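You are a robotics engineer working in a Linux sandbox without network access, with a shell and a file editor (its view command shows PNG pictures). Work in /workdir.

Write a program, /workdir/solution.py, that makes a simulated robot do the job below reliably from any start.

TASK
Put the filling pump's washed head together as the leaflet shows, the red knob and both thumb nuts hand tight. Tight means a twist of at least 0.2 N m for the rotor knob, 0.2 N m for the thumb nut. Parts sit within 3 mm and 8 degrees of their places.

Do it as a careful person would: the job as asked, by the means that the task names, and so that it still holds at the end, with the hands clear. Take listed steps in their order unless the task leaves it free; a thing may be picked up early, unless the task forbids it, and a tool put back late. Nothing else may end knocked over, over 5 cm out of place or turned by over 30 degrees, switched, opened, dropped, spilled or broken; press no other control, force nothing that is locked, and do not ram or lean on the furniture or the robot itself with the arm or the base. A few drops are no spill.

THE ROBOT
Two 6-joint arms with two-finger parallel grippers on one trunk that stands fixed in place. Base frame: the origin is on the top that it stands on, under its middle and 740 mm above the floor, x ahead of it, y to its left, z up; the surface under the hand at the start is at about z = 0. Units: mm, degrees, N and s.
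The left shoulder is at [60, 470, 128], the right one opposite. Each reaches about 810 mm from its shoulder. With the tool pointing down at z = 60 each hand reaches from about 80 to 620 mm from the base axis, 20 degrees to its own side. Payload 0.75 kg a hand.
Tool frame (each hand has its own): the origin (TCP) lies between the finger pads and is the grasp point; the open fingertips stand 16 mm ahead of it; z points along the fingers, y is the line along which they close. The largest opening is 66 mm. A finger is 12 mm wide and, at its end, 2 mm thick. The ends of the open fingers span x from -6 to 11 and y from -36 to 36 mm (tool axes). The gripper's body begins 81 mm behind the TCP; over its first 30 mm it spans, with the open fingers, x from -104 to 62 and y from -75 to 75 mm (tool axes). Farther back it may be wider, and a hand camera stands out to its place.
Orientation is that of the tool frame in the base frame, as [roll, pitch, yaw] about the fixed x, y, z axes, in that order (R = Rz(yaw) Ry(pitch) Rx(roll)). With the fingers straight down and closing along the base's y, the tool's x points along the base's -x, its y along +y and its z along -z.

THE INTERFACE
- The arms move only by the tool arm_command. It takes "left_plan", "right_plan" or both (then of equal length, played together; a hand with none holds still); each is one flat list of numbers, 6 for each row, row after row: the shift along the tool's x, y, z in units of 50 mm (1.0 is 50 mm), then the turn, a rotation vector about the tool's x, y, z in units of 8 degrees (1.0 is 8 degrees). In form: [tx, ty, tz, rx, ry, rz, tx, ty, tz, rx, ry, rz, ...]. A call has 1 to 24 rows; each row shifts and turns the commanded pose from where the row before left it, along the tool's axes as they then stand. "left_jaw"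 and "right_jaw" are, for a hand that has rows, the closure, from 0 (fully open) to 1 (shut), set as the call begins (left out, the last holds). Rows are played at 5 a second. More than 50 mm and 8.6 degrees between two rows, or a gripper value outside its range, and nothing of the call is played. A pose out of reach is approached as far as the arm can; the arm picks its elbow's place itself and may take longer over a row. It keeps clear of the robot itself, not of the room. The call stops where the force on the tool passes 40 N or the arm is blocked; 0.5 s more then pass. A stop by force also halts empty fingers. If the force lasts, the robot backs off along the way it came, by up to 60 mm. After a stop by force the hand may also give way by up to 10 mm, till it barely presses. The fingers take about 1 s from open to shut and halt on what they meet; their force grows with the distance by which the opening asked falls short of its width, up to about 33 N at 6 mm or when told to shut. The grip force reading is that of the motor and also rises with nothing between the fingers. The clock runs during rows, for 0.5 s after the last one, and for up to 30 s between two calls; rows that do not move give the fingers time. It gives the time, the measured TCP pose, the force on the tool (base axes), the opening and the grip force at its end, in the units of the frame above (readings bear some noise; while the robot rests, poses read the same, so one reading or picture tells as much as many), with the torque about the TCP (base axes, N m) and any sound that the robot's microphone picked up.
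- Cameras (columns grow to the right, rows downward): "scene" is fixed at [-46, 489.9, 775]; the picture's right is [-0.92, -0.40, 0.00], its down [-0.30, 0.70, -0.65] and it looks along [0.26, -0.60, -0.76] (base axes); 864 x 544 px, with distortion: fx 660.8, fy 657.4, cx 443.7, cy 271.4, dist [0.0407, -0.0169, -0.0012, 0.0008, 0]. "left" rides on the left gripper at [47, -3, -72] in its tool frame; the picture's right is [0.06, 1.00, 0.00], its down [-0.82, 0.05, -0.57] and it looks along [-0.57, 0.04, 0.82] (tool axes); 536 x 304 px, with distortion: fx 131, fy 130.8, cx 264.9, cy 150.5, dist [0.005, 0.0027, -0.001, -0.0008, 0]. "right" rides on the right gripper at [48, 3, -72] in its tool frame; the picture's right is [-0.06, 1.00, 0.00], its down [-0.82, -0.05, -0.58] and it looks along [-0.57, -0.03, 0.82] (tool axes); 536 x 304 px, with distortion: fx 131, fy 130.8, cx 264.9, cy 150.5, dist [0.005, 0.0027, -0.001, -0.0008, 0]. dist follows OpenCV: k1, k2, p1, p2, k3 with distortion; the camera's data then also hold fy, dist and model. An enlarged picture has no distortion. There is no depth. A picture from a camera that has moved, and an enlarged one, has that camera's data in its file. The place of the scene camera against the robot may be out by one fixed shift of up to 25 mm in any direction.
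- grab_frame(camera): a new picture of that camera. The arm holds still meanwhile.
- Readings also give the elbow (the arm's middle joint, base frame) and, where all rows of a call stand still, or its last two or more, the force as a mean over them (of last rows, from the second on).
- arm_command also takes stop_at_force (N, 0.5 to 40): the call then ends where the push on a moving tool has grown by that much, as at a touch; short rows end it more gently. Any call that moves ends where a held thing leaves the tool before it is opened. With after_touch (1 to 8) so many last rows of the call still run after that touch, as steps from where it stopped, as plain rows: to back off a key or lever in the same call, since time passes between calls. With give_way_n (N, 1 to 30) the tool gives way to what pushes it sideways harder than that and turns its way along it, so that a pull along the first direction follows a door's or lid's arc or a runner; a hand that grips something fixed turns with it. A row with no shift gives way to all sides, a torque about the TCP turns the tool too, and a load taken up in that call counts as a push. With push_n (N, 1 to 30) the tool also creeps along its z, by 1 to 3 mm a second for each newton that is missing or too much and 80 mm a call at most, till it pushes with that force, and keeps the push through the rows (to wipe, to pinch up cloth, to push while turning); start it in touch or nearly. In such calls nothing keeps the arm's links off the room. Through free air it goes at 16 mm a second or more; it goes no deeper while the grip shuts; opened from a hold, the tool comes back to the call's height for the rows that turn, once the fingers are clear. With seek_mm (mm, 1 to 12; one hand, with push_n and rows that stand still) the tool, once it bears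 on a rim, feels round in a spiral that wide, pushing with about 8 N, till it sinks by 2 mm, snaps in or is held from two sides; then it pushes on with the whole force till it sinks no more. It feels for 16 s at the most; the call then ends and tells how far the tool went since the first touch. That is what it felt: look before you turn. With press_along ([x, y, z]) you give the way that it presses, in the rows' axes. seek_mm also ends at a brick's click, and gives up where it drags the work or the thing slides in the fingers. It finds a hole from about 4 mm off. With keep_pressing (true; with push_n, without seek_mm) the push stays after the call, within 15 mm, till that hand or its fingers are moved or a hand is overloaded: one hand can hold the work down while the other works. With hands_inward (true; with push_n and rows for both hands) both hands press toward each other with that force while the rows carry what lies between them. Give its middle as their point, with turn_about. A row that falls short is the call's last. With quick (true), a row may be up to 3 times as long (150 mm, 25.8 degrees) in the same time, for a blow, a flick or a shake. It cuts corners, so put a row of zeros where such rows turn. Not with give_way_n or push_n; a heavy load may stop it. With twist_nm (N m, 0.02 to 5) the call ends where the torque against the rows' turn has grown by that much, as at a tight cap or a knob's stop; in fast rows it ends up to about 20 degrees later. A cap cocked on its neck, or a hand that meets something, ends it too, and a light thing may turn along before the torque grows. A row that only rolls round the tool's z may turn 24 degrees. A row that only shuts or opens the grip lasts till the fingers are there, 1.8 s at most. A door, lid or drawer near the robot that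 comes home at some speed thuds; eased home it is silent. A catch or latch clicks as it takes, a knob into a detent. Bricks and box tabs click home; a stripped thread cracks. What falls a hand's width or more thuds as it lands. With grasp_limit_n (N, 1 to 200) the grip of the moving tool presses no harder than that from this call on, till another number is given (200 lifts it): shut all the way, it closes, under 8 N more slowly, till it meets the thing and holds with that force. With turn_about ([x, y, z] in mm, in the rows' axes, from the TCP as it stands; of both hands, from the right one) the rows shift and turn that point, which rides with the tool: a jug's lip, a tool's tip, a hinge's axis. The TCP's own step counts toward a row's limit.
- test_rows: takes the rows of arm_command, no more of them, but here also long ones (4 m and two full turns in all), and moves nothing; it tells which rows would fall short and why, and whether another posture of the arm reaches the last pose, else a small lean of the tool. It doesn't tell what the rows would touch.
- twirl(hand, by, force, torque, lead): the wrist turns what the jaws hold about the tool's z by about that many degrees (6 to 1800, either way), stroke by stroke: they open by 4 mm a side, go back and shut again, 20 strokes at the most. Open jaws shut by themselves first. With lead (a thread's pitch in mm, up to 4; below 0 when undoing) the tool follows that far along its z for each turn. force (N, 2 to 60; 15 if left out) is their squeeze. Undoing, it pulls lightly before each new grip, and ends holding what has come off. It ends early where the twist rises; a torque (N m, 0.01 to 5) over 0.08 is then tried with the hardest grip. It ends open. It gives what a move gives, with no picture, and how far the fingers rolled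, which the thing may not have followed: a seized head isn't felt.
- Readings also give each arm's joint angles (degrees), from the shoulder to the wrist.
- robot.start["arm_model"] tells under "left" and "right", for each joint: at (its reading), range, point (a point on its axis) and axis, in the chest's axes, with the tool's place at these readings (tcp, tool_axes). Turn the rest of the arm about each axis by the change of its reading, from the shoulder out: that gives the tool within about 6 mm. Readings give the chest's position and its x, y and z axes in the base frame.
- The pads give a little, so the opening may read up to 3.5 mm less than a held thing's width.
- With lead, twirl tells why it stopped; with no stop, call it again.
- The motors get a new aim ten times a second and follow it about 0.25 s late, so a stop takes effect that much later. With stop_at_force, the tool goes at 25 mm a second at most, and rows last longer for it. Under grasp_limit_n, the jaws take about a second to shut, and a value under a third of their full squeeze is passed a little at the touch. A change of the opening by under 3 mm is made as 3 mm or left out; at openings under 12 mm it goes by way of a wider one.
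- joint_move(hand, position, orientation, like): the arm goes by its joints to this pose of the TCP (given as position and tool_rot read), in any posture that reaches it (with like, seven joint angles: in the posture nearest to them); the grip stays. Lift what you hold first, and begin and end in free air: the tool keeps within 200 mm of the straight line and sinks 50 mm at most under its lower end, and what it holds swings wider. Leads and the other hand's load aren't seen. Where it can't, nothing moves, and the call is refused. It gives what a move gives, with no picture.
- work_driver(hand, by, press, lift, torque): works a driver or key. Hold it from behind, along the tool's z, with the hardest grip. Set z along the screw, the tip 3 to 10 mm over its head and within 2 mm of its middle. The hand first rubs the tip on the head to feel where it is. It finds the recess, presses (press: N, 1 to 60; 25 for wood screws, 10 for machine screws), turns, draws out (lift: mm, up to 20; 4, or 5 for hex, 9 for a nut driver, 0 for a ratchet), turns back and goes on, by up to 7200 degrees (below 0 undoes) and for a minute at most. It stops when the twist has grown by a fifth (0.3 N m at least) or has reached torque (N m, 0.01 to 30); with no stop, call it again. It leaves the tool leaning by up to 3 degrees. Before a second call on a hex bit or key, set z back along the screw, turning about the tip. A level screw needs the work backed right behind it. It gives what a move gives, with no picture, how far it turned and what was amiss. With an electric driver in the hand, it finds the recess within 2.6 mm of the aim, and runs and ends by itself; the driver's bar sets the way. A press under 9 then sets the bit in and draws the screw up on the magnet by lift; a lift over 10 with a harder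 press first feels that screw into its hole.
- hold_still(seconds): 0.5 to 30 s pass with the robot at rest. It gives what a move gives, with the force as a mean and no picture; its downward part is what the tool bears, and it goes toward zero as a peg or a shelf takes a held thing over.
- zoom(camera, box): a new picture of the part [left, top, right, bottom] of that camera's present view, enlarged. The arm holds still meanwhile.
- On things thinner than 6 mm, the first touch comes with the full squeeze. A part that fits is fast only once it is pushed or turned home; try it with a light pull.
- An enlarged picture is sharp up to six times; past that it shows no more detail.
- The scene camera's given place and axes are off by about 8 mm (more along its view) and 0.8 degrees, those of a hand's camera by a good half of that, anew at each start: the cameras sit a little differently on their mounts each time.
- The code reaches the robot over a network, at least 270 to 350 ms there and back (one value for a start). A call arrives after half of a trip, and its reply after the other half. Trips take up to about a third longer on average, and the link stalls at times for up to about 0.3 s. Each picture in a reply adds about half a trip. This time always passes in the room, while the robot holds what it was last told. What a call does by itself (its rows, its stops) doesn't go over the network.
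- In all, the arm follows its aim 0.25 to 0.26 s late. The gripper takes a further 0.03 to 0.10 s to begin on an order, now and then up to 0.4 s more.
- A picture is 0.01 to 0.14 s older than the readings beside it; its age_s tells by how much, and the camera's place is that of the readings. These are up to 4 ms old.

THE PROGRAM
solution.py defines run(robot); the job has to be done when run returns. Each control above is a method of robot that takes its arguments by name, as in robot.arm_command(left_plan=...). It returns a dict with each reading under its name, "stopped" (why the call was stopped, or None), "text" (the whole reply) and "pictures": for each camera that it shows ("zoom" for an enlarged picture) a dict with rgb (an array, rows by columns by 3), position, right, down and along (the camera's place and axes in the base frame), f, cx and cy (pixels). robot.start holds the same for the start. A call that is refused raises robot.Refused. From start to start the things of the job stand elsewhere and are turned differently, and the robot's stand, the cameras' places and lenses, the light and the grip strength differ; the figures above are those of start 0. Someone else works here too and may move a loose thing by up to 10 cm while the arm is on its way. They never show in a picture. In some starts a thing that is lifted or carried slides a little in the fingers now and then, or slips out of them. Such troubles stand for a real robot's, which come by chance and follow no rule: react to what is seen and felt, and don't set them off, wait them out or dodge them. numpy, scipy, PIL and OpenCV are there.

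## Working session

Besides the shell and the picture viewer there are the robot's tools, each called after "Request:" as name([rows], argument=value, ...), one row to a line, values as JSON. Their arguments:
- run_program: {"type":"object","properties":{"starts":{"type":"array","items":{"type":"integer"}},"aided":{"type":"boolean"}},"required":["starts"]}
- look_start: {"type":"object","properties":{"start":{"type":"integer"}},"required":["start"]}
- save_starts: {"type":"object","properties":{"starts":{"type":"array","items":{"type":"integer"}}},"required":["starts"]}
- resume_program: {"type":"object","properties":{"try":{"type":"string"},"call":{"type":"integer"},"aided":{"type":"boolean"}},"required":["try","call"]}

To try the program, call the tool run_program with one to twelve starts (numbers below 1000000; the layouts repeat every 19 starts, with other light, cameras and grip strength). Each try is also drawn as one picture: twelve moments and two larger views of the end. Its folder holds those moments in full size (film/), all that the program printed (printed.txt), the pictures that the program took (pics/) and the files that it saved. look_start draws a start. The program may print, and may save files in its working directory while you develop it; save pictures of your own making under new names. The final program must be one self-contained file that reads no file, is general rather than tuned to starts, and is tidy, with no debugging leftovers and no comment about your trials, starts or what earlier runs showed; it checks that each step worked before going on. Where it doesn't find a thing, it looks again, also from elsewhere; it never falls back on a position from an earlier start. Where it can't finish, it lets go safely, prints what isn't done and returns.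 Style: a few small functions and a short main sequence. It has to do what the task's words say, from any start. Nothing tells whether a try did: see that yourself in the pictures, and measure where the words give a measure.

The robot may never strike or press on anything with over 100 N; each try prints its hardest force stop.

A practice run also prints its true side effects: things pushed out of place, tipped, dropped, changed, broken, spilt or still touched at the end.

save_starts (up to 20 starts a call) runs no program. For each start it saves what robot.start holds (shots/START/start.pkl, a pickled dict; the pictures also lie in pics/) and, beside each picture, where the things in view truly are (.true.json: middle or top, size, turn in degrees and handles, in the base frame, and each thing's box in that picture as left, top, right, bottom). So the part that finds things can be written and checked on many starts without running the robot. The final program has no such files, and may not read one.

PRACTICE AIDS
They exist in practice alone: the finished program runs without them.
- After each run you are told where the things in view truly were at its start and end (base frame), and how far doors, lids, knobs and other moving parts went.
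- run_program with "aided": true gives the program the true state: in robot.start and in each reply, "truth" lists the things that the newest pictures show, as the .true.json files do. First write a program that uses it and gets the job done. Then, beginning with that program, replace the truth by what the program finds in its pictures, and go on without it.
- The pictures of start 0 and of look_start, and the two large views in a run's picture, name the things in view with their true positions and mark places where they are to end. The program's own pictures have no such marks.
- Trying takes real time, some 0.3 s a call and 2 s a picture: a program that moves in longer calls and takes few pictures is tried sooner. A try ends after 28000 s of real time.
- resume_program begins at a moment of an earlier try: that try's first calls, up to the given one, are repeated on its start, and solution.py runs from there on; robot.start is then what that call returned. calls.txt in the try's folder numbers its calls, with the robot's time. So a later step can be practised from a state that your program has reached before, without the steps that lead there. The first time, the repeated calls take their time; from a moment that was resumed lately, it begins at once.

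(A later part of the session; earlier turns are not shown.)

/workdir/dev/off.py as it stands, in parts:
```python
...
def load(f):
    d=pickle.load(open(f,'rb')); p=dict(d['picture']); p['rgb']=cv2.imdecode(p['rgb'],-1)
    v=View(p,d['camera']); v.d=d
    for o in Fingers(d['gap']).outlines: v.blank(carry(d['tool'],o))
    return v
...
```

View /workdir/runs/037_start81/film.png

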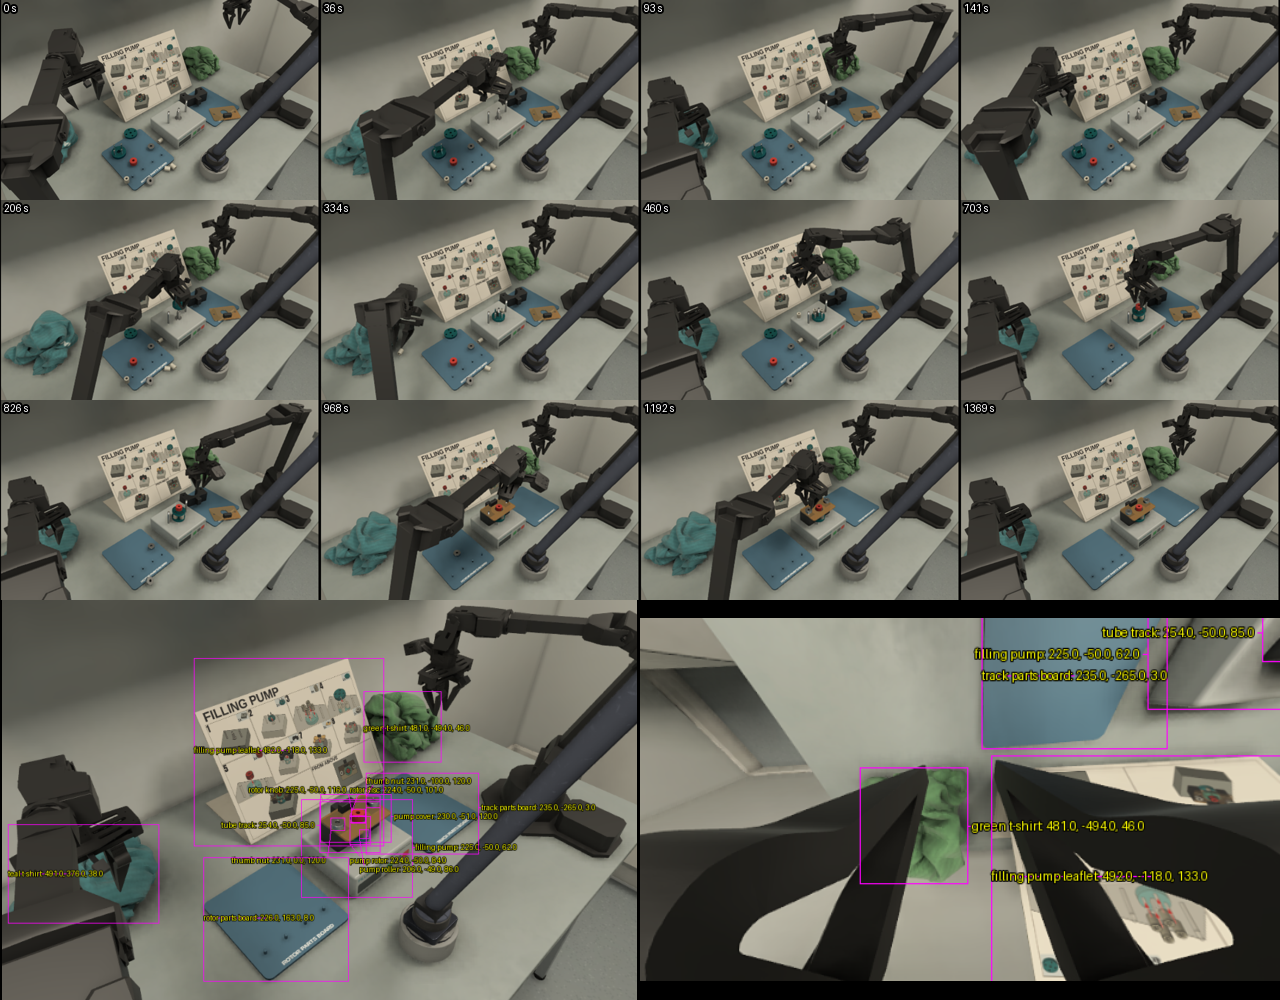

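View /workdir/runs/037_start81/film/05_334s.png

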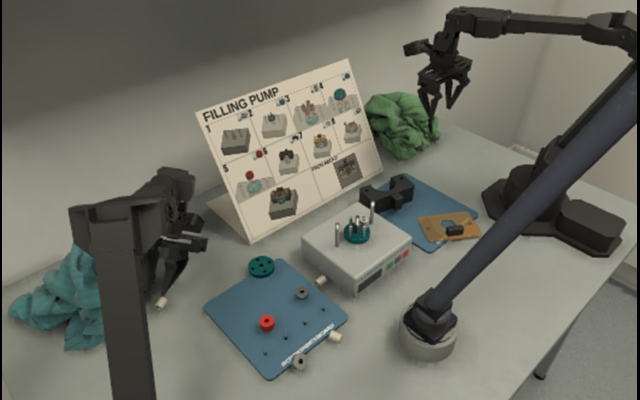

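```bash
cd /workdir; sed -n 1,140p runs/037_start81/log.txt | cut -c1-220; cat dev/hook.py | head -120
```

```text
  #1 0.9 joint hand=right position=[300.84737573412104, -469.89915797596166, 328.03301760708257] orientation=[-179.8989804252506, -0.06612916378613101, -179.80000681666334] like=[0.1, -19.1, 0.0, 90.9, -0.1, 109.0, -0.2]
    v1 Fingers 0.86 n81 at [ 292.9 -467.1  319.5] tilt 179.2 yaw -179.4
  #4 3.6  R=5 | [302.1, -401.0, 200.7] F [3.5, 0.8, 3.5] M [-0.15, 0.21, 0.01] g 65.9 0.1  
  #5 4.6 joint hand=left position=[325.80300456800694, 261.7413265778554, 276.3627336782446] orientation=[-179.82488203458348, 0.04115852588433183, 179.79669329407199] like=[38.0, -3.2, 0.0, 85.5, 0.1, 98.5, 37.8] | [325
    v2 Fingers 0.89 n85 at [322.4 260.5 258.3] tilt 179.5 yaw -179.9
  #8 7.4  L=6 | [302.7, 398.9, 197.4] F [7.4, -2.5, 3.7] M [0.17, 0.26, -0.01] g 65.9 0.1  
    v3 PUMP 0.65 n337 at [210.1 -49.1  51.2] tilt 1.1 yaw -90.6
  #11 12.2  R=12 | [196.4, -94.1, 186.5] F [0.9, -0.5, 5.0] M [-0.22, 0.14, -0.01] g 65.9 0.0  
  #12 13.2  R=1 | [195.9, -93.7, 176.9] F [1.5, 0.3, 4.1] M [-0.21, 0.16, -0.02] g 65.9 0.2  
    v4 POSTS 0.65 n384 at [221.8 -51.4  94.3] tilt 0.3 yaw -86.9
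  #15 17.4  R=12 | [238.2, -91.6, 180.5] F [-0.1, 0.1, 4.4] M [-0.22, 0.07, 0.1] g 65.9 0.0  
  #16 18.5  R=1 | [238.4, -91.5, 168.9] F [0.5, 1.6, 4.5] M [-0.25, 0.06, 0.15] g 65.9 0.0  
    v5 POSTS 0.77 n434 at [223.3 -48.4  97. ] tilt 2.0 yaw -87.4
  #19 22.7  R=12 | [165.7, -196.0, 245.8] F [2.6, 3.7, 3.8] M [-0.22, 0.18, 0.02] g 65.9 0.1  
    v6 POSTS 0.66 n461 at [228.  -55.7  93.1] tilt 0.3 yaw -90.8
  #22 26.8  R=12 | [185.1, -68.4, 180.3] F [0.1, 0.8, 3.6] M [-0.19, 0.1, -0.07] g 65.9 0.0  
  #23 27.8  R=1 | [185.0, -68.7, 172.3] F [0.3, 2.3, 4.1] M [-0.24, 0.13, -0.12] g 65.9 0.0  
    v7 POSTS 0.68 n447 at [228.3 -53.1  94.8] tilt 0.7 yaw -90.7
  #26 32.2  R=13 | [297.5, -395.0, 203.4] F [2.6, 0.3, 2.5] M [-0.1, 0.11, -0.03] g 65.9 0.0  
  #28 35.9  L=13 | [208.6, -8.2, 198.5] F [-2.9, 8.9, -3.6] M [0.11, 0.18, 0.05] g 65.9 0.1  
  #29 36.9  L=1 | [210.0, -9.2, 188.1] F [0.4, -1.8, 4.4] M [0.29, -0.01, 0.0] g 65.9 0.0  
    v8 POSTS 0.67 n373 at [229.4 -52.4  90.9] tilt 1.9 yaw -88.4
  #32 41.4  L=12 | [187.9, -35.5, 181.3] F [-0.1, -1.1, 4.7] M [0.22, 0.12, 0.11] g 65.9 0.1  
  #33 42.5  L=1 | [186.9, -34.6, 168.7] F [-0.9, -2.1, 4.9] M [0.22, 0.03, 0.1] g 65.9 0.1  
    v9 POSTS 0.67 n429 at [218.1 -50.4  97.3] tilt 0.9 yaw -88.8
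  #36 47.0  L=13 | [177.0, 90.3, 243.1] F [1.2, -6.6, 2.4] M [0.06, -0.05, 0.01] g 65.9 0.1  
    v10 POSTS 0.61 n461 at [225.  -53.1  91.5] tilt 0.4 yaw -89.9
  #39 51.4  L=13 | [245.6, -14.6, 174.7] F [0.4, -0.8, 5.2] M [0.25, 0.03, -0.1] g 65.9 0.1  
  #40 52.6  L=1 | [245.6, -14.7, 162.7] F [0.0, 0.1, 4.3] M [0.21, -0.03, -0.09] g 65.9 0.1  
    v11 POSTS 0.73 n452 at [225.  -52.7  94. ] tilt 0.5 yaw -89.9
  #43 58.7  L=21 | [305.9, 405.4, 197.1] F [6.8, -1.3, 2.3] M [-0.1, -0.01, -0.01] g 65.9 0.0  
    v3 PAGE 0.95 n254 at [ 482.9 -134.6  123.4] tilt 30.0 yaw -2.8
  #45 61.4  L=7 | [220.0, 216.0, 264.1] F [-1.8, 4.2, -5.4] M [-0.23, -0.18, -0.04] g 65.9 0.0  
    v12 BOARD 0.53 n201 at [224.9 163.5   8.5] tilt 0.1 yaw 0.1
  #48 65.7  L=7 | [306.1, 405.9, 200.9] F [6.8, -0.9, 4.2] M [-0.01, 0.31, 0.03] g 65.9 0.0  
  #50 68.2  R=7 R_jaw=0.0 | [345.3, -212.8, 204.2] F [-7.4, -6.4, -4.1] M [0.16, -0.23, 0.05] g 65.9 0.2  
    v14 TRACK 0.70 n329 at [ 287.9 -231.4   29. ] tilt 0.2 yaw 76.5
    INSP track [ 287.8 -231.5   28.9] 0.74 0 -> [ 287.9 -231.4   29. ] 0.7 0
    v15 NUT 0.44 n108 at [409.5 -18.7  10.2] tilt 77.0 yaw 74.7
    v15 NUT 0.52 n103 at [414.9 -16.6   7.2] tilt 103.0 yaw 74.7
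    INSP thumb nut [407.  -21.8  14.3] 0.45 81 -> [414.9 -16.6   7.2] 0.42 103
    v16 ROLLER 0.18 n84 at [ 289.2 -130.7   73.4] tilt 92.1 yaw 90.1
    INSP roller [ 293.7 -134.1   72.5] 0.43 84 -> [ 289.2 -130.7   73.4] 0.18 92
  #56 82.0  R=4 R_jaw=0.0 | [268.4, -211.8, 199.2] F [6.5, 6.9, 3.1] M [0.06, 0.01, 0.01] g 65.9 0.0  
    v18 NUT 0.40 n129 at [ 257.9 -224.1    9.2] tilt 87.5 yaw 77.4
    v18 NUT 0.46 n127 at [ 261.7 -225.     9.6] tilt 92.4 yaw 76.5
    INSP thumb nut [ 257.  -224.4   15.4] 0.49 87 -> [ 261.7 -225.     9.6] 0.46 92
    v19 NUT 0.40 n131 at [ 272.8 -207.4    5.6] tilt 89.2 yaw -13.4
    v19 NUT 0.41 n101 at [ 272.1 -212.     3.8] tilt 87.8 yaw -13.3
    INSP thumb nut [ 270.1 -208.7   14.8] 0.43 90 -> [ 272.8 -207.4    5.6] 0.41 89
    v20 NUT 0.39 n97 at [ 328.7 -214.7   16.7] tilt 90.6 yaw 0.1
    v20 NUT 0.33 n96 at [ 329.4 -218.9   15.3] tilt 89.4 yaw 0.3
    INSP thumb nut [ 329.3 -214.4   15.4] 0.42 93 -> [ 328.7 -214.7   16.7] 0.39 91
    v21 ROLLER 0.52 n55 at [ 176.7 -256.1   14.2] tilt 97.1 yaw -176.6
    INSP roller [ 176.5 -256.    11. ] 0.52 97 -> [ 176.7 -256.1   14.2] 0.4 97
  #63 98.1  R=4 R_jaw=0.0 | [187.3, -213.2, 200.0] F [4.0, 4.8, 1.6] M [-0.02, 0.13, 0.04] g 65.9 0.1  
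    v23 COVER 0.80 n371 at [ 142.3 -270.    18.1] tilt 0.6 yaw 57.5
    INSP cover [ 142.3 -270.1   17.8] 0.83 1 -> [ 142.3 -270.    18.1] 0.8 1
    v24 NUT 0.50 n116 at [ 119.7 -250.4   38.1] tilt 89.9 yaw 57.5
    v24 NUT 0.55 n110 at [ 125.3 -249.1   39.9] tilt 90.0 yaw 57.5
    INSP thumb nut [ 113.4 -260.    20.3] 0.52 90 -> [ 125.3 -249.1   39.9] 0.46 90
    v25 NUT 0.36 n153 at [220.1 -61.9  68.3] tilt 0.8 yaw 90.4
    v25 NUT 0.26 n229 at [220.4 -61.1  71.6] tilt 179.6 yaw 90.4
    INSP thumb nut [219.7 -60.2  70.9] 0.43 22 -> [220.1 -61.9  68.3] 0.36 1
    v26 NUT 0.43 n96 at [ 331.9 -224.5   14.4] tilt 52.0 yaw 90.0
    v26 NUT 0.43 n95 at [ 338.2 -224.4   12.9] tilt 128.2 yaw 90.0
    INSP thumb nut [ 331.6 -225.    14.3] 0.42 51 -> [ 338.2 -224.4   12.9] 0.43 128
    v27 ROLLER 0.57 n84 at [ 106.6 -267.3    3.7] tilt 94.2 yaw 57.4
    INSP roller [ 107.8 -266.3    7.8] 0.5 94 -> [ 106.6 -267.3    3.7] 0.37 94
  #71 114.9  R=4 R_jaw=0.0 | [112.8, -211.6, 200.5] F [0.8, 4.5, 1.7] M [0.19, -0.11, 0.04] g 65.9 0.0  
    v29 NUT 0.42 n126 at [ 113.1 -254.8   34.5] tilt 80.8 yaw 58.2
    v29 NUT 0.58 n123 at [ 116.2 -256.9   41. ] tilt 100.3 yaw 57.8
    INSP thumb nut [ 114.3 -259.5   18.3] 0.48 81 -> [ 116.2 -256.9   41. ] 0.43 100
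    v30 NUT 0.47 n120 at [ 123.3 -217.1   19.8] tilt 97.3 yaw -87.9
    v30 NUT 0.39 n98 at [ 119.3 -216.9   21.4] tilt 80.8 yaw -83.5
    INSP thumb nut [ 123.6 -223.6   18.2] 0.45 94 -> [ 123.3 -217.1   19.8] 0.27 97
  #76 130.5  R=8 | [300.0, -396.3, 200.8] F [1.1, 0.9, 2.0] M [-0.09, 0.22, -0.02] g 65.9 0.1  
  #78 133.1  L=7 L_jaw=0.0 | [351.7, 217.7, 198.4] F [-6.5, 6.8, -5.2] M [-0.06, -0.12, -0.02] g 65.9 0.0  
    v32 DISC 0.85 n271 at [329.7 116.8  10.6] tilt 0.2 yaw -13.1
    INSP disc [329.4 116.1   8.6] 0.65 2 -> [329.7 116.8  10.6] 0.85 0
    v33 DISC 0.57 n245 at [280.3 208.   11.8] tilt 2.3 yaw 11.8
    INSP disc [280.2 207.9  11.2] 0.59 3 -> [280.3 208.   11.8] 0.57 2
    v34 ROTOR 0.32 n427 at [329.7 116.5  21.1] tilt 2.0 yaw 76.5
    INSP rotor [329.9 116.1  20.3] 0.49 3 -> [329.7 116.5  21.1] 0.32 2
  #84 147.1  L=4 L_jaw=0.0 | [274.9, 214.1, 198.1] F [3.4, -4.9, 1.8] M [-0.07, 0.04, -0.03] g 65.9 0.1  
    v36 DISC 0.54 n261 at [280.6 207.5  13.1] tilt 1.1 yaw 13.5
    INSP disc [281.2 207.3  10. ] 0.56 4 -> [280.6 207.5  13.1] 0.54 1
    v37 ROTOR 0.74 n379 at [280.7 207.5  25.2] tilt 0.3 yaw 12.1
    INSP rotor [280.6 207.2  23.5] 0.71 1 -> [280.7 207.5  25.2] 0.74 0
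    v38 ROTOR 0.32 n326 at [330.5 115.6  20.2] tilt 4.1 yaw -13.5
    INSP rotor [330.9 114.9  18.6] 0.55 4 -> [330.5 115.6  20.2] 0.32 4
    v39 KNOB 0.68 n149 at [206.4 194.5  16.4] tilt 0.6 yaw 0.0
    v39 KNOB 0.52 n174 at [206.  193.9  19.3] tilt 173.9 yaw -1.0
    INSP knob [205.9 194.4  19.4] 0.77 4 -> [206.4 194.5  16.4] 0.68 1
    v40 NUT 0.67 n163 at [217.6 101.4  10. ] tilt 1.8 yaw -0.0
    v40 NUT 0.47 n233 at [217.5 101.7  14.7] tilt 178.6 yaw -0.1
    INSP thumb nut [216.9  96.7   6.4] 0.72 25 -> [217.6 101.4  10. ] 0.67 2
    v41 NUT 0.34 n120 at [224.5  58.4  15.5] tilt 91.1 yaw -88.5
    v41 NUT 0.33 n126 at [220.5  58.8  16.3] tilt 89.4 yaw -88.6
    INSP thumb nut [223.8  57.7  15. ] 0.44 83 -> [220.5  58.8  16.3] 0.34 89
    v42 NUT 0.25 n98 at [339.5 144.8  16.2] tilt 98.1 yaw 165.8
    v42 NUT 0.31 n100 at [339.6 149.7  17.8] tilt 80.0 yaw 167.9
    INSP thumb nut [337.6 142.2  16.4] 0.43 100 -> [339.6 149.7  17.8] 0.31 80
    v43 ROLLER 0.60 n122 at [220.6  53.1   8. ] tilt 89.0 yaw 4.7
    INSP roller [220.3  50.5   5.8] 0.62 84 -> [220.6  53.1   8. ] 0.59 89
  #95 163.5  L=4 L_jaw=0.0 | [198.2, 215.0, 195.9] F [4.0, -8.0, 3.7] M [0.29, 0.07, 0.0] g 65.9 0.1  
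    v45 DISC 0.44 n263 at [280.2 207.6  14. ] tilt 0.6 yaw 84.2
    INSP disc [284.4 207.2   8.4] 0.53 6 -> [280.2 207.6  14. ] 0.44 1
    v46 NUT 0.71 n152 at [112.7 198.6   6.1] tilt 39.1 yaw -85.8
    v46 NUT 0.42 n231 at [110.1 198.1   9. ] tilt 141.1 yaw -77.3
    INSP thumb nut [113.4 198.5   9.4] 0.61 38 -> [112.7 198.6   6.1] 0.71 39
    v47 NUT 0.37 n152 at [218.4  59.   17.2] tilt 108.4 yaw -81.4
    v47 NUT 0.35 n153 at [218.1  57.8  15. ] tilt 69.5 yaw -80.6
    INSP thumb nut [218.4  58.5  16.6] 0.5 107 -> [218.4  59.   17.2] 0.37 108
    v48 ROLLER 0.79 n126 at [164.5 254.5  17. ] tilt 0.4 yaw -0.1
    INSP roller [164.5 256.3  14.3] 0.66 9 -> [164.5 254.5  17. ] 0.79 0
    v49 ROLLER 0.65 n121 at [221.1  51.5   6.4] tilt 88.5 yaw 4.6
    INSP roller [218.9  56.   12.1] 0.65 91 -> [221.1  51.5   6.4] 0.62 89
    v50 ROLLER 0.73 n127 at [108.1 120.7  10.2] tilt 90.3 yaw 127.6
    INSP roller [108.1 121.   11.1] 0.65 91 -> [108.1 120.7  10.2] 0.73 90
  #104 177.8  L=4 L_jaw=0.0 | [121.3, 211.8, 196.2] F [0.3, -6.3, 1.9] M [-0.04, -0.12, -0.02] g 65.9 0.0  
    v52 NUT 0.51 n121 at [124.3 162.   19.9] tilt 98.3 yaw -93.2
    v52 NUT 0.41 n122 at [120.3 161.9  19.2] tilt 82.0 yaw -95.8
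    INSP thumb nut [124.3 167.3  20. ] 0.52 94 -> [124.3 162.   19.9] 0.35 98
    v53 ROLLER 0.76 n79 at [99.2 99.1  8.9] tilt 89.5 yaw 93.1
    INSP roller [99.2 99.   9.1] 0.66 88 -> [99.2 99.1  8.9] 0.76 89
    v54 ROLLER 0.41 n98 at [129.3 170.8   9.2] tilt 83.3 yaw 91.9
    INSP roller [128.6 174.4  11.1] 0.45 88 -> [129.3 170.8   9.2] 0.34 83
    v55 ROLLER 0.42 n92 at [129.  151.2  10.6] tilt 83.3 yaw 87.8
    INSP roller [128.5 151.1  11.1] 0.45 88 -> [129.  151.2  10.6] 0.34 83
  found track [ 287.9 -231.4   29. ] 0.71 0
  found cover [ 142.3 -270.    18.1] 0.81 1
  found disc [329.7 116.8  10.6] 0.78 0
  found rotor [280.7 207.5  25.2] 0.73 0
  found knob [206.4 194.5  16.4] 0.71 1
  found thumb nut [217.6 101.4  10. ] 0.69 2
  found thumb nut [112.7 198.6  10.4] 0.67 39
  found roller [164.5 254.5  17. ] 0.74 0
  found roller [99.2 99.1  8.9] 0.72 89
  found roller [108.1 120.7  10.2] 0.7 90


# ================= development hook =================
import re, pickle as _pk, time as _tm, os as _os
np.set_printoptions(suppress=True, linewidth=220, precision=1)
_LOG = open('log.txt', 'w', buffering=1)
_S = dict(n=0, view=None, img=None, t=0, truth=None, call=0)
_STD = {'t', 'truth', 'chest position', 'chest axes'} | {f'{s}_{k}' for s in ('left', 'right') for k in ('position', 'tool_rot', 'contact_force', 'torque', 'finger_gap', 'grip_force', 'joint angles', 'elbow', 'mean_force')}
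def log(*a): print(*a, file=_LOG)
def _flush():
    if _S['img'] is not None: cv2.imwrite(f"v{_S['n']:03}.jpg", _S['img'], [1, 88])
class _Proxy:
    def __init__(s, r): s._r = r; s.start = r.start; s.Refused = r.Refused; _S['truth'] = r.start.get('truth')
    def __getattr__(s, name):
        f = getattr(s._r, name)
        def call(**k):
            r = f(**k); _S['call'] += 1
            if r.get('truth'): _S['truth'] = r['truth']
            _S['t'] = r.get('t', _S['t'])
            if name == 'test_rows':
                if 'every row' not in r['text']: log(f"  #{_S['call']} test", re.sub(r'row [\d, ]+ ', '', r['text'])[:110])
            elif name != 'zoom':
                side = k.get('hand') or ('left' if 'left_plan' in k else 'right')
                kk = {a.replace('_plan', '').replace('left', 'L').replace('right', 'R'): (len(b) // 6 if a.endswith('plan') else b) for a, b in k.items() if a != 'press_along'}
                extra = [l for l in r['text'].split('\n') if l.split(':')[0] not in _STD and 'joints allow' not in l and '_mean force' not in l]
                log(f"  #{_S['call']} {_S['t']} {name[:5].replace('arm_c', '')}", *[f'{a}={round(b,2) if isinstance(b,float) else b}' for a, b in kk.items()], '|', r.get(side + '_position'), 'F', r.get(side + '_contact_force'), 'M', r.get(side + '_torque'), 'g', r.get(side + '_finger_gap'), r.get(side + '_grip_force'), 'STOP' if r.get('stopped') else '', ' / '.join(extra)[:400])
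            return r
        return call
_View_init = View.__init__
def _vi(s, picture, camera):
    _View_init(s, picture, camera); _flush(); _S['n'] += 1; s.n = _S['n']; _S['view'] = s
    _S['img'] = np.ascontiguousarray(s.rgb[:, :, ::-1]); cv2.putText(_S['img'], str(s.n), (3, 14), 0, .5, (0, 0, 255), 1)
    s.picture = picture
View.__init__ = _vi
_look = Arm.look
def _lk(s, *a, **k):
    v = _look(s, *a, **k)
    _pk.dump(dict(picture={k: (cv2.imencode('.png', x)[1] if k == 'rgb' else x) for k, x in v.picture.items()}, camera=v.camera, tool=s.tool, gap=s.gap, side=s.side, reading=s.reading, mount=s.mount, truth=_S['truth']), open(f'v{v.n:03}.pkl', 'wb'))
    return v
Arm.look = _lk
_depth = [0]
def _name(m):
    for k, v in globals().items():
        if v is m or (isinstance(v, Kind) and v.model is m): return k
    return type(m).__name__
def _shown(view, model, X, sc, bl):
    _S['pts'] = len(view.contour(model, X, bl)[1])
    if view is _S['view']:
        for u in view.contour(model, X, bl)[1]: cv2.circle(_S['img'], tuple((u * 16).astype(int).tolist()), 10, (0, 255, 255) if sc > .5 else (255, 0, 255), -1, cv2.LINE_AA, 4)
        _flush()
    log(f"    v{view.n} {_name(model)} {sc:.2f} n{_S['pts']} at {carry(X, model.middle)} tilt {tilt_of(X):.1f} yaw {np.degrees(np.arctan2(X[1,0],X[0,0])):.1f}")
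_match, _refine = match, refine
def match(view, model, guesses, reach, grain=0.7, blockers=(), *a, **k):
    _depth[0] += 1; out = _match(view, model, guesses, reach, grain, blockers, *a, **k); _depth[0] -= 1
    if not _depth[0]: _shown(view, model, *out[0], blockers)
    return out
def refine(view, model, X, blockers=(), *a, **k):
    out = _refine(view, model, X, blockers, *a, **k)
    if not _depth[0]: _shown(view, model, *out, blockers)
    return out
_search = search
def search(view, *a):
    _depth[0] += 1; out = _search(view, *a); _depth[0] -= 1
    return out
def ck(cell, name):
    st = dict(pump=cell.pump, board=[X for _, X in cell.board], leaflet=[X for _, X in cell.leaflet], loose=[(t.kind.name, t.pose) for t in cell.loose], fitted=[(t.kind.name, t.pose) for t in cell.fitted],
              arms=[{k: v for k, v in a.__dict__.items() if k not in ('robot', 'reply')} for a in cell.arms], call=_S['call'])
    _pk.dump(st, open(f'ck_{name}.pkl', 'wb')); log('CHECKPOINT', name, 'call', _S['call'], 't', _S['t'])
def restore(robot, f):
    st = _pk.load(open(f, 'rb')); K = {k.name: k for k in KINDS}; cell = Cell.__new__(Cell); cell.robot = robot; cell.arms = []; cell.last_seen = {}; cell.chosen = pose(); cell.failed = []; _S['call'] = st['call']
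    for d in st['arms']:
        a = Arm.__new__(Arm); a.__dict__.update(d); a.robot = robot; cell.arms.append(a)
        if a.side + '_position' in robot.start: a.note(robot.start)
    cell.pump = st['pump']; cell.leaflet = [(LEAFLET, X) for X in st.get('leaflet', [])]; cell.board = [(BOARD, X) for X in st['board']]
    cell.loose = [Thing(K[n], X) for n, X in st['loose']]; cell.fitted = [Thing(K[n], X) for n, X in st['fitted']]
    return cell
def show(tag, T): log('   ', tag, T[:3, 3], 'turn', turn_of(T))
def tr(name): return [(t['centre'], t['tilt'], t['yaw']) for t in _S['truth'] or [] if name.split()[-1] in t['name'].split()[-1]]
def _wrapf(owner, name, before=None, after=None):
    d = owner if isinstance(owner, dict) else None
    f = d[name] if d else getattr(owner, name)
    def g(*a, **k):
        if before: before(*a, **k)
        r = f(*a, **k)
        if after: after(r, *a, **k)
        return r
    if d: d[name] = g
    else: setattr(owner, name, g)
_G = globals()
def _off(f): return inv(f.cell.pump @ f.spot) @ f.load.pose
_wrapf(_G, 'fit', lambda cell, kind: (ck(cell, len(cell.fitted)), log('=====', kind.name, _S['t'])), lambda r, c, k: log('  FITTED', k.name, _S['t']))
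_wrapf(_G, 'choose', None, lambda p, cell, th, *a: log('  plan', p.arm.side, 'BEHIND' * bool(p.grasp.cost), p.grasp.lean, round(p.cost, 1), 'final' if p.final else p.goal[:3, 3]))
_wrapf(Load, 'pick', lambda l: log('  pick', l.thing.middle, round(tilt_of(l.thing.pose)), 'truth', min(tr(l.kind.name), key=lambda t: norm(t[0] - l.thing.middle), default=None)))
_wrapf(Load, 'look', None, lambda r, l, *a: log('    held', carry(l.plan.grasp.tool @ l.held, l.kind.hold) - l.kind.hold, turn_of(l.plan.grasp.tool @ l.held), l.arm.gap))
_wrapf(Load, 'give_up', lambda l: log('  GIVE UP', l.arm.gap))
_wrapf(Cell, 'survey', None, lambda r, c: [log('  found', t.kind.name, t.middle, round(t.score, 2), round(tilt_of(t.pose))) for t in c.loose])
_wrapf(Cell, 'follow_pump', lambda c, *a, **k: _S.update(old=c.pump), lambda r, c, arm, *a, **k: log('    pump', arm.side, (inv(_S['old']) @ c.pump)[:3, 3], round(turn_of(inv(_S['old']) @ c.pump)[2], 1), 'z', round(c.pump[2, 3], 1)))
_wrapf(_G, 'check', None, lambda r, c, k, *a: log('  CHECK', k.name, r and ((inv(c.pump @ c.spot(k)) @ r.pose)[:3, 3], round(r.score, 2), round(tilt_of(r.pose), 1))))
_wrapf(Fitting, 'line_up', None, lambda r, f: show('lined', _off(f)))
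_wrapf(Fitting, 'lower', None, lambda r, f, *a: show(f'lowered {r}', _off(f)))
_wrapf(Fitting, 'seek', None, lambda r, f, *a: show('SOUGHT', _off(f)))
_wrapf(_G, 'regrip', None, lambda r, arm, th: log('  regrip', arm.side, 'left', round(th.pose[2, 3] - th.kind.seat, 1), 'off', (arm.tool - over(arm, th))[:3, 3], min(tr(th.kind.name), key=lambda t: norm(t[0] - th.middle), default=None), 'elbow', round(arm.reading[2])))
_wrapf(_G, 'tighten', None, lambda r, arm: log('  TWIST', r, 'at', round(arm.reading[5])))
_wrapf(Arm, 'roll', None, lambda r, arm, *a, **k: log('    tw', round(arm.twist, 2), r))
_wrapf(_G, 'inspect', None, lambda r, arm, th, bl, reach: th.score < 1 and log('    INSP', th.kind.name, th.middle, round(th.score, 2), round(tilt_of(th.pose)), '->', r.middle, round(r.score, 2), round(tilt_of(r.pose))))
def _ti(s, *a): Exception.__init__(s, *a); 'torque grew' in a[0] or 'sank' in a[0] or log('  TROUBLE', *a)
Trouble.__init__ = _ti
_run = globals().get('run')
def run(robot):
    t = _tm.time()
    try: (globals().get('experiment') or _run)(_Proxy(robot))
    except Exception as e:
        import traceback; log(traceback.format_exc()); print('CRASH', repr(e))
    finally: _flush(); log('real', round(_tm.time() - t), 'cpu', round(_tm.process_time()))
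def _mv(r, s, *poses, **k):
    if k.get('step', 45) <= 6 and norm((s.tool - poses[-1])[:3, 3]) > 7: log('    BIGMISS', s.side, (s.tool - poses[-1])[:3, 3])
    if k.get('step', 45) <= 6 and _S.get('joints'):
        g = joints(s.shoulder, poses[-1]) - s.zero_error
        with np.printoptions(precision=2): log('       miss', s.reading - g, 'lead', s.aim - s.reading + s.sag(s.reading), 'lag', s.lag[0, :5], s.lag[1, :5], 'xyz', np.round((s.tool - poses[-1])[:3, 3], 1))
_wrapf(Arm, 'move', None, _mv)
```

```bash
cd /workdir; grep -n -E 'plan|pick|=====|TROUBLE' runs/037_start81/log.txt | cut -c1-140 | head -60; ls shots | head -50; ls shots/0 shots/0/pics; cat shots/0/pics/*scene*.true.json | head -60
```

```text
143:===== rotor 177.8
144:  plan left  10 0.7 final
149:  plan left  10 -0.3 final
150:  pick [281.  207.1  25.8] 0 truth None
192:===== roller 225.8
193:  plan left  10 2.3 final
198:  plan left  10 1.3 final
199:  pick [164.1 253.4  16.7] 0 truth None
245:===== roller 287.7
248:  plan left  90 29.0 [390.5 301.8   8.5]
253:  plan left  90 24.7 [390.5 301.8   8.5]
254:  pick [98.6 97.5  9.8] 91 truth None
277:  plan left  50 11.2 [281.9   2.8  62.4]
282:  plan left  50 10.1 [281.9   2.8  62.4]
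283:  pick [384.5 309.6   8.1] 91 truth None
302:  plan right  10 0.7 final
309:  plan right  10 -0.3 final
310:  pick [281.4   2.2  73.2] 0 truth None
350:===== roller 407.2
351:  plan left  60 13.7 [282.8   2.4  62.4]
357:  plan left  60 11.4 [282.8   2.4  62.4]
358:  pick [106.7 117.1   9. ] 92 truth None
378:  plan right  10 0.7 final
385:  plan right  10 -0.3 final
386:  pick [283.7   1.8  73.6] 0 truth None
424:===== roller 492.3
425:  plan left  70 13.4 [282.7   3.3  62.4]
431:  plan left  70 12.8 [282.7   3.3  62.4]
432:  pick [220.7  52.1   8.7] 90 truth None
452:  plan right  10 0.7 final
459:  plan right  10 -0.3 final
460:  pick [283.5   3.3  72.8] 0 truth None
497:===== disc 577.6
500:  plan left  10 0.8 final
508:  plan left  10 -0.3 final
509:  pick [329.7 116.5  11. ] 0 truth None
548:===== knob 626.1
549:  plan left  10 0.7 final
555:  plan left  10 -0.3 final
556:  pick [207.3 192.   16.2] 1 truth None
695:===== track 809.2
696:  plan right  0 0.0 final
704:  plan right  0 0.0 final
710:  plan right  0 -1.0 final
711:  pick [ 289.7 -230.3   28.8] 0 truth None
754:===== cover 863.7
755:  plan right  0 0.0 final
762:  plan right  0 0.0 final
767:  plan right  0 -1.0 final
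768:  pick [ 143.3 -269.2   18.1] 0 truth None
806:===== thumb nut 910.1
809:  plan left  20 6.0 final
816:  TROUBLE the thumb nut isn't where it was
833:  plan left  20 3.2 final
840:  plan left  20 2.7 final
841:  pick [112.9 197.2  10.5] 39 truth None
993:===== thumb nut 1141.9
1003:  plan left  0 0.0 final
1009:  plan left  0 -1.0 final
1010:  pick [229.4 160.   12.6] 2 truth None
0
1
10
11
12
13
14
15
16
17
18
2
3
4
5
6
7
8
9
shots/0:
pics
start.pkl

shots/0/pics:
000_left.json
000_left.png
000_left.true.json
000_right.json
000_right.png
000_right.true.json
000_scene.json
000_scene.png
000_scene.true.json
{"time_s": 0.0, "things": [{"name": "filling pump", "centre": [224.0, -56.0, 62.0], "size": [170.0, 160.0, 124.0], "yaw": -94.0, "tilt": 0, "foot_top_z": [0.0, 124.0], "box": [336, 205, 491, 349]}, {"name": "pump rotor", "centre": [340.0, 197.0, 24.0], "size": [54.0, 54.0, 39.0], "yaw": 84.0, "tilt": 10, "foot_top_z": [0.0, 49.0], "box": [230, 369, 275, 418]}, {"name": "pump roller", "centre": [100.0, 205.0, 8.0], "size": [17.0, 17.0, 20.0], "yaw": 92.0, "tilt": 90, "foot_top_z": [-3.0, 19.0], "box": [408, 464, 429, 484]}, {"name": "pump roller", "centre": [211.0, 192.0, 16.0], "size": [17.0, 17.0, 20.0], "yaw": -113.0, "tilt": 0, "foot_top_z": [6.0, 26.0], "box": [333, 417, 349, 438]}, {"name": "pump roller", "centre": [102.0, 125.0, 8.0], "size": [17.0, 17.0, 20.0], "yaw": 98.0, "tilt": 90, "foot_top_z": [-3.0, 19.0], "box": [435, 409, 453, 426]}, {"name": "pump roller", "centre": [135.0, 90.0, 16.0], "size": [17.0, 17.0, 20.0], "yaw": -170.0, "tilt": 0, "foot_top_z": [6.0, 26.0], "box": [425, 373, 438, 393]}, {"name": "rotor disc", "centre": [332.0, 88.0, 10.0], "size": [54.0, 53.0, 9.0], "yaw": 81.0, "tilt": 12, "foot_top_z": [-1.0, 21.0], "box": [282, 317, 322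, 352]}, {"name": "tube track", "centre": [305.0, -282.0, 29.0], "size": [124.0, 78.0, 46.0], "yaw": 176.0, "tilt": 0, "foot_top_z": [6.0, 52.0], "box": [386, 141, 467, 202]}, {"name": "pump cover", "centre": [118.0, -265.0, 18.0], "size": [124.0, 82.0, 25.0], "yaw": 144.0, "tilt": 5, "foot_top_z": [0.0, 37.0], "box": [490, 182, 572, 249]}, {"name": "rotor knob", "centre": [211.0, 123.0, 16.0], "size": [26.0, 26.0, 20.0], "yaw": -180.0, "tilt": 0, "foot_top_z": [6.0, 26.0], "box": [356, 371, 378, 393]}, {"name": "thumb nut", "centre": [208.0, 269.0, 8.0], "size": [26.0, 26.0, 14.0], "yaw": 119.0, "tilt": 7, "foot_top_z": [-1.0, 17.0], "box": [300, 474, 324, 499]}, {"name": "thumb nut", "centre": [265.0, 132.0, 13.0], "size": [26.0, 26.0, 14.0], "yaw": 81.0, "tilt": 0, "foot_top_z": [6.0, 20.0], "box": [317, 364, 338, 385]}, {"name": "rotor parts board", "centre": [225.0, 165.0, 8.0], "size": [190.0, 210.0, 16.0], "yaw": -90.0, "tilt": 0, "foot_top_z": [0.0, 16.0], "box": [233, 332, 445, 510]}, {"name": "filling pump leaflet", "centre": [521.0, -120.0, 133.0], "size": [420.0, 193.0, 265.0], "yaw": -92.0, "tilt": 0, "foot_top_z": [0.0, 265.0], "box": [96, -10, 382, 317]}, {"name": "teal t-shirt", "centre": [493.0, 378.0, 44.0], "corners": [[408.0, 479.0, 2.0], [430.0, 302.0, 61.0], [583.0, 307.0, 3.0], [557.0, 525.0, 7.0]], "top_z": 144.0, "own_corners": [[587.0, 386.0, 4.0], [482.0, 359.0, 2.0], [573.0, 507.0, 12.0], [562.0, 318.0, 1.0]], "lies_open": 0.12, "neck": [383.0, 410.0, 5.0], "box": [-5, 371, 120, 552]}, {"name": "track parts board", "centre": [235.0, -265.0, 3.0], "size": [190.0, 230.0, 6.0], "yaw": -90.0, "tilt": 0, "foot_top_z": [0.0, 6.0], "box": [379, 146, 546, 256]}]}
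```

```bash
cd /workdir; for r in 026 027 028 037; do for d in runs/${r}_start*; do grep -E '^  plan' $d/log.txt | grep -v final | awk -v d=$d '{print d, $0}' | grep -E ' [0-9]+\.[0-9]*\]| [0-9]\. *\]' | grep -v '62.5\]' ; done; done | cut -c1-140
```

```text
runs/026_start38   plan left  70 14.0 [170.8   2.   62.4]
runs/026_start38   plan left  70 13.1 [170.8   2.   62.4]
runs/026_start38   plan left  50 11.7 [ 275.8 -115.2   62.7]
runs/026_start38   plan left  40 10.8 [ 275.8 -115.2   62.7]
runs/026_start38   plan left  50 8.6 [ 275.8 -115.2   62.7]
runs/026_start38   plan right  70 33.1 [ 162.1 -107.4   62.8]
runs/026_start38   plan right  70 33.1 [ 162.  -107.6   62.8]
runs/026_start38   plan right  70 33.7 [ 162.  -107.4   62.8]
runs/026_start38   plan right  70 33.8 [ 162.1 -107.3   62.8]
runs/026_start38   plan right  70 35.2 [ 162.  -107.5   62.9]
runs/026_start39   plan left  30 16.3 [219.5 103.5  62.6]
runs/026_start39   plan left  30 16.3 [219.9 103.3  62.6]
runs/026_start39   plan left  30 16.3 [219.6 103.4  62.6]
runs/026_start39   plan left  30 16.3 [220.  103.3  62.6]
runs/026_start39   plan left  30 16.3 [219.8 103.2  62.6]
runs/026_start39   plan left  30 16.3 [220.  103.4  62.6]
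runs/026_start40   plan left  60 13.0 [164.7  -7.4  62.4]
runs/026_start40   plan left  70 14.9 [164.6  -6.9  62.2]
runs/026_start40   plan left  50 11.5 [278.3   1.8  62.7]
runs/026_start40   plan left  50 12.7 [278.3   1.8  62.7]
runs/026_start40   plan left  50 0.8 [278.3   1.8  62.7]
runs/026_start40   plan left  0 20.0 [164.7  -5.8  62.3]
runs/026_start42   plan left  70 15.3 [163.    5.   62.7]
runs/026_start42   plan left  70 13.3 [163.    5.   62.7]
runs/026_start42   plan left  50 13.2 [279.7   4.5  62.7]
runs/026_start42   plan left  50 12.0 [279.7   4.5  62.7]
runs/026_start43   plan left  60 13.1 [168.2   2.8  62.3]
runs/026_start43   plan right  70 24.2 [ 168.  -107.2   62.3]
runs/026_start43   plan right  70 10.3 [ 168.  -107.2   62.3]
runs/026_start43   plan left  70 16.0 [167.    3.1  62.3]
runs/026_start43   plan left  70 13.9 [167.    3.1  62.3]
runs/026_start44   plan left  40 11.9 [280.8 -55.5  62.2]
runs/026_start44   plan left  40 11.0 [280.8 -55.5  62.2]
runs/026_start46   plan left  0 6.0 [405.4  52.8  62.2]
runs/026_start46   plan left  0 5.0 [405.4  52.8  62.2]
runs/026_start47   plan left  40 11.2 [228.4  18.2  62.4]
runs/026_start47   plan left  50 11.4 [228.4  18.2  62.4]
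runs/026_start48   plan left  0 6.0 [216.1 -49.1  62.6]
runs/026_start48   plan left  0 5.0 [216.1 -49.1  62.6]
runs/026_start48   plan left  60 12.5 [216.1   6.9  62.7]
runs/026_start48   plan left  60 11.6 [216.1   6.9  62.7]
runs/026_start48   plan left  50 11.6 [215.7   6.6  62.7]
runs/026_start48   plan left  50 12.0 [215.7   6.6  62.7]
runs/026_start48   plan left  10 20.2 [218.2   7.7  62.4]
runs/026_start49   plan left  50 12.0 [168.3   7.7  62.6]
runs/026_start49   plan left  50 12.0 [168.3   7.7  62.6]
runs/026_start49   plan left  10 17.1 [167.6   7.   62.7]
runs/027_start39   plan left  40 35.3 [219.  102.7  62.6]
runs/027_start39   plan left  40 27.6 [219.  102.7  62.6]
runs/027_start39   plan left  50 10.9 [218.5 103.4  62.7]
runs/027_start39   plan left  50 10.1 [218.5 103.4  62.7]
runs/027_start50   plan left  60 12.6 [ 287.2 -104.6   62.6]
runs/027_start50   plan left  60 11.6 [ 287.2 -104.6   62.6]
runs/027_start50   plan left  60 14.1 [282.6 -48.7  62.7]
runs/027_start50   plan left  60 13.2 [277.8   6.1  62.8]
runs/027_start52   plan left  60 12.4 [288.4 -49.   62.3]
runs/027_start52   plan left  60 11.4 [288.4 -49.   62.3]
runs/027_start54   plan left  60 12.8 [172.3   7.9  62.8]
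runs/027_start54   plan left  60 11.8 [172.3   7.9  62.8]
runs/027_start55   plan left  0 6.0 [315.1  16.5  62.7]
runs/027_start55   plan left  0 5.0 [315.1  16.5  62.7]
runs/027_start55   plan left  0 7.1 [313.3  15.   62.7]
runs/027_start59   plan left  60 14.1 [278.5   1.8  62.8]
runs/027_start59   plan left  50 11.8 [278.5   1.8  62.8]
runs/027_start65   plan left  0 6.0 [296.   64.6  62.3]
runs/027_start65   plan left  0 5.0 [296.   64.6  62.3]
runs/028_start56   plan left  60 12.4 [219.3  64.7  62.3]
runs/028_start56   plan left  60 11.2 [219.3  64.7  62.3]
runs/028_start60   plan left  10 20.8 [174.1   8.4  63.1]
runs/028_start62   plan left  60 13.2 [ 280.6 -106.5   62.4]
runs/028_start62   plan left  60 11.5 [ 280.6 -106.5   62.4]
runs/028_start62   plan left  70 15.1 [ 280.7 -106.8   62.4]
runs/028_start62   plan left  70 13.2 [ 280.7 -106.8   62.4]
runs/028_start63   plan left  50 11.8 [281.8  54.2  62.4]
runs/028_start63   plan left  50 10.8 [281.8  54.2  62.4]
runs/028_start66   plan left  50 11.0 [227.3  18.9  62.6]
runs/028_start66   plan left  50 10.4 [227.3  18.9  62.6]
runs/028_start67   plan left  100 21.9 [116.   77.1   8.5]
runs/028_start67   plan left  60 11.9 [328.5   6.3  62.6]
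runs/028_start67   plan left  60 7.9 [328.5   6.3  62.6]
runs/028_start67   plan left  10 19.4 [215.4   6.2  62.6]
runs/028_start68   plan left  50 11.4 [280.2   5.8  62.6]
runs/028_start68   plan left  50 10.8 [280.2   5.8  62.6]
runs/028_start69   plan left  60 12.4 [278.7   6.6  62.4]
runs/028_start69   plan left  60 11.4 [278.7   6.6  62.4]
runs/028_start69   plan left  70 13.8 [278.5   6.7  62.6]
runs/028_start69   plan left  70 12.8 [278.5   6.7  62.6]
runs/037_start72   plan left  0 6.0 [240.3   3.   62.6]
runs/037_start72   plan left  0 5.0 [240.3   3.   62.6]
runs/037_start72   plan left  50 11.6 [240.2   3.   62.6]
runs/037_start72   plan left  50 11.4 [240.2   3.   62.6]
runs/037_start72   plan right  70 18.4 [ 254.3 -105.    62.2]
runs/037_start72   plan left  40 16.9 [239.2   3.9  62.8]
runs/037_start72   plan left  50 15.8 [239.2   3.9  62.8]
runs/037_start73   plan left  60 12.2 [285.9 -98.8  62.3]
runs/037_start73   plan left  60 12.4 [286.2 -98.6  62.3]
runs/037_start73   plan left  60 11.2 [286.2 -98.6  62.3]
runs/037_start74   plan left  0 6.0 [315.5  15.8  62.6]
runs/037_start74   plan left  0 5.0 [315.5  15.8  62.6]
runs/037_start74   plan left  0 6.2 [313.9  13.9  62.8]
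runs/037_start74   plan left  0 5.0 [313.9  13.9  62.8]
runs/037_start75   plan left  60 12.4 [221.9  64.3  62.3]
runs/037_start75   plan left  60 11.3 [221.9  64.3  62.3]
runs/037_start76   plan left  70 13.0 [283.9  -6.8  62.6]
runs/037_start76   plan left  70 12.0 [283.9  -6.8  62.6]
runs/037_start76   plan left  50 11.5 [282.6  -5.   62.6]
runs/037_start76   plan left  50 11.1 [282.6  -5.   62.6]
runs/037_start76   plan left  60 7.9 [282.6  -5.   62.6]
runs/037_start76   plan left  60 22.4 [170.6   1.7  62.9]
runs/037_start76   plan left  60 20.4 [170.6   1.7  62.9]
runs/037_start76   plan left  60 17.1 [170.6   1.7  62.9]
runs/037_start78   plan left  50 12.1 [277.6   2.4  62.6]
runs/037_start78   plan left  50 11.3 [277.6   2.4  62.6]
runs/037_start80   plan left  70 13.0 [277.6   5.9  62.6]
runs/037_start80   plan left  70 12.0 [277.6   5.9  62.6]
runs/037_start80   plan left  50 12.4 [278.    6.1  62.6]
runs/037_start80   plan left  50 11.7 [278.    6.1  62.6]
runs/037_start81   plan left  90 29.0 [390.5 301.8   8.5]
runs/037_start81   plan left  90 24.7 [390.5 301.8   8.5]
runs/037_start81   plan left  50 11.2 [281.9   2.8  62.4]
runs/037_start81   plan left  50 10.1 [281.9   2.8  62.4]
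runs/037_start81   plan left  60 13.7 [282.8   2.4  62.4]
runs/037_start81   plan left  60 11.4 [282.8   2.4  62.4]
runs/037_start81   plan left  70 13.4 [282.7   3.3  62.4]
runs/037_start81   plan left  70 12.8 [282.7   3.3  62.4]
runs/037_start82   plan left  50 11.7 [283.4  54.   62.2]
runs/037_start82   plan left  40 10.6 [283.4  54.   62.2]
```

```bash
cd /workdir; cat > /tmp/cl.py <<'E'
import json,glob,numpy as np
for s in range(19):
    seen={}
    for f in glob.glob(f'shots/{s}/pics/*.true.json'):
        for t in json.load(open(f))['things']:
            seen[t['name']]=t
    out=[]
    for n,t in seen.items():
        if n in('filling pump','rotor parts board'): out.append(f"{n.split()[-1]} {t['centre'][:2]}")
        elif not any(w in n for w in ('pump','rotor','track','nut')):
            if 'corners' in t: out.append(f"{n} {t['centre']} x>{min(c[0] for c in t['corners']+t['own_corners']+[t.get('neck',[999])])} top {t['top_z']}")
            else: out.append(f"{n} {t['centre']} {t['size']}")
    print(s,' | '.join(out))
E
python3 /tmp/cl.py
```

```text
0 pump [224.0, -56.0] | board [225.0, 165.0] | teal t-shirt [493.0, 378.0, 44.0] x>383.0 top 144.0
1 pump [171.0, 41.0] | green t-shirt [481.0, -394.0, 46.0] x>383.0 top 141.0 | board [225.0, 265.0] | teal t-shirt [493.0, 477.0, 44.0] x>383.0 top 144.0
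2 pump [221.0, -60.0] | teal t-shirt [493.0, 377.0, 44.0] x>383.0 top 144.0 | green t-shirt [481.0, -494.0, 46.0] x>383.0 top 141.0 | board [225.0, 165.0]
3 pump [230.0, -52.0] | board [225.0, 165.0] | teal t-shirt [493.0, 377.0, 44.0] x>383.0 top 144.0
4 pump [225.0, -50.0] | board [225.0, 165.0] | teal t-shirt [493.0, 377.0, 44.0] x>383.0 top 144.0
5 pump [225.0, -50.0] | teal t-shirt [493.0, 377.0, 44.0] x>383.0 top 144.0 | board [225.0, 165.0]
6 pump [225.0, 0.0] | teal t-shirt [493.0, 427.0, 44.0] x>383.0 top 144.0 | board [225.0, 215.0] | green t-shirt [481.0, -444.0, 46.0] x>383.0 top 141.0
7 pump [225.0, -50.0] | board [225.0, 165.0] | teal t-shirt [493.0, 378.0, 44.0] x>383.0 top 144.0
8 pump [340.0, 4.0] | teal t-shirt [593.0, 427.0, 44.0] x>483.0 top 144.0 | board [325.0, 215.0] | green t-shirt [581.0, -444.0, 46.0] x>483.0 top 141.0
9 pump [171.0, -37.0] | green t-shirt [431.0, -494.0, 46.0] x>333.0 top 141.0 | teal t-shirt [443.0, 377.0, 44.0] x>333.0 top 144.0 | board [175.0, 165.0]
10 pump [275.0, -50.0] | board [275.0, 165.0] | teal t-shirt [543.0, 378.0, 44.0] x>433.0 top 144.0
11 pump [225.0, -50.0] | board [225.0, 165.0] | teal t-shirt [493.0, 377.0, 44.0] x>383.0 top 144.0
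12 pump [224.0, -51.0] | board [227.0, 164.0] | teal t-shirt [493.0, 377.0, 44.0] x>383.0 top 144.0
13 pump [198.0, -44.0] | teal t-shirt [443.0, 377.0, 44.0] x>333.0 top 144.0 | green t-shirt [431.0, -494.0, 46.0] x>333.0 top 141.0 | board [175.0, 165.0]
14 pump [226.0, -55.0] | teal t-shirt [493.0, 377.0, 44.0] x>383.0 top 144.0 | green t-shirt [481.0, -494.0, 46.0] x>383.0 top 141.0 | board [225.0, 165.0]
15 pump [189.0, -55.0] | teal t-shirt [493.0, 377.0, 44.0] x>383.0 top 144.0 | green t-shirt [481.0, -494.0, 46.0] x>383.0 top 141.0 | board [225.0, 165.0]
16 pump [228.0, -45.0] | teal t-shirt [493.0, 377.0, 44.0] x>383.0 top 144.0 | green t-shirt [481.0, -494.0, 46.0] x>383.0 top 141.0 | board [225.0, 165.0]
17 pump [352.0, -51.0] | board [325.0, 165.0] | teal t-shirt [593.0, 377.0, 44.0] x>483.0 top 144.0
18 pump [183.0, 2.0] | teal t-shirt [493.0, 427.0, 44.0] x>383.0 top 144.0 | green t-shirt [481.0, -444.0, 46.0] x>383.0 top 141.0 | board [225.0, 215.0]
```

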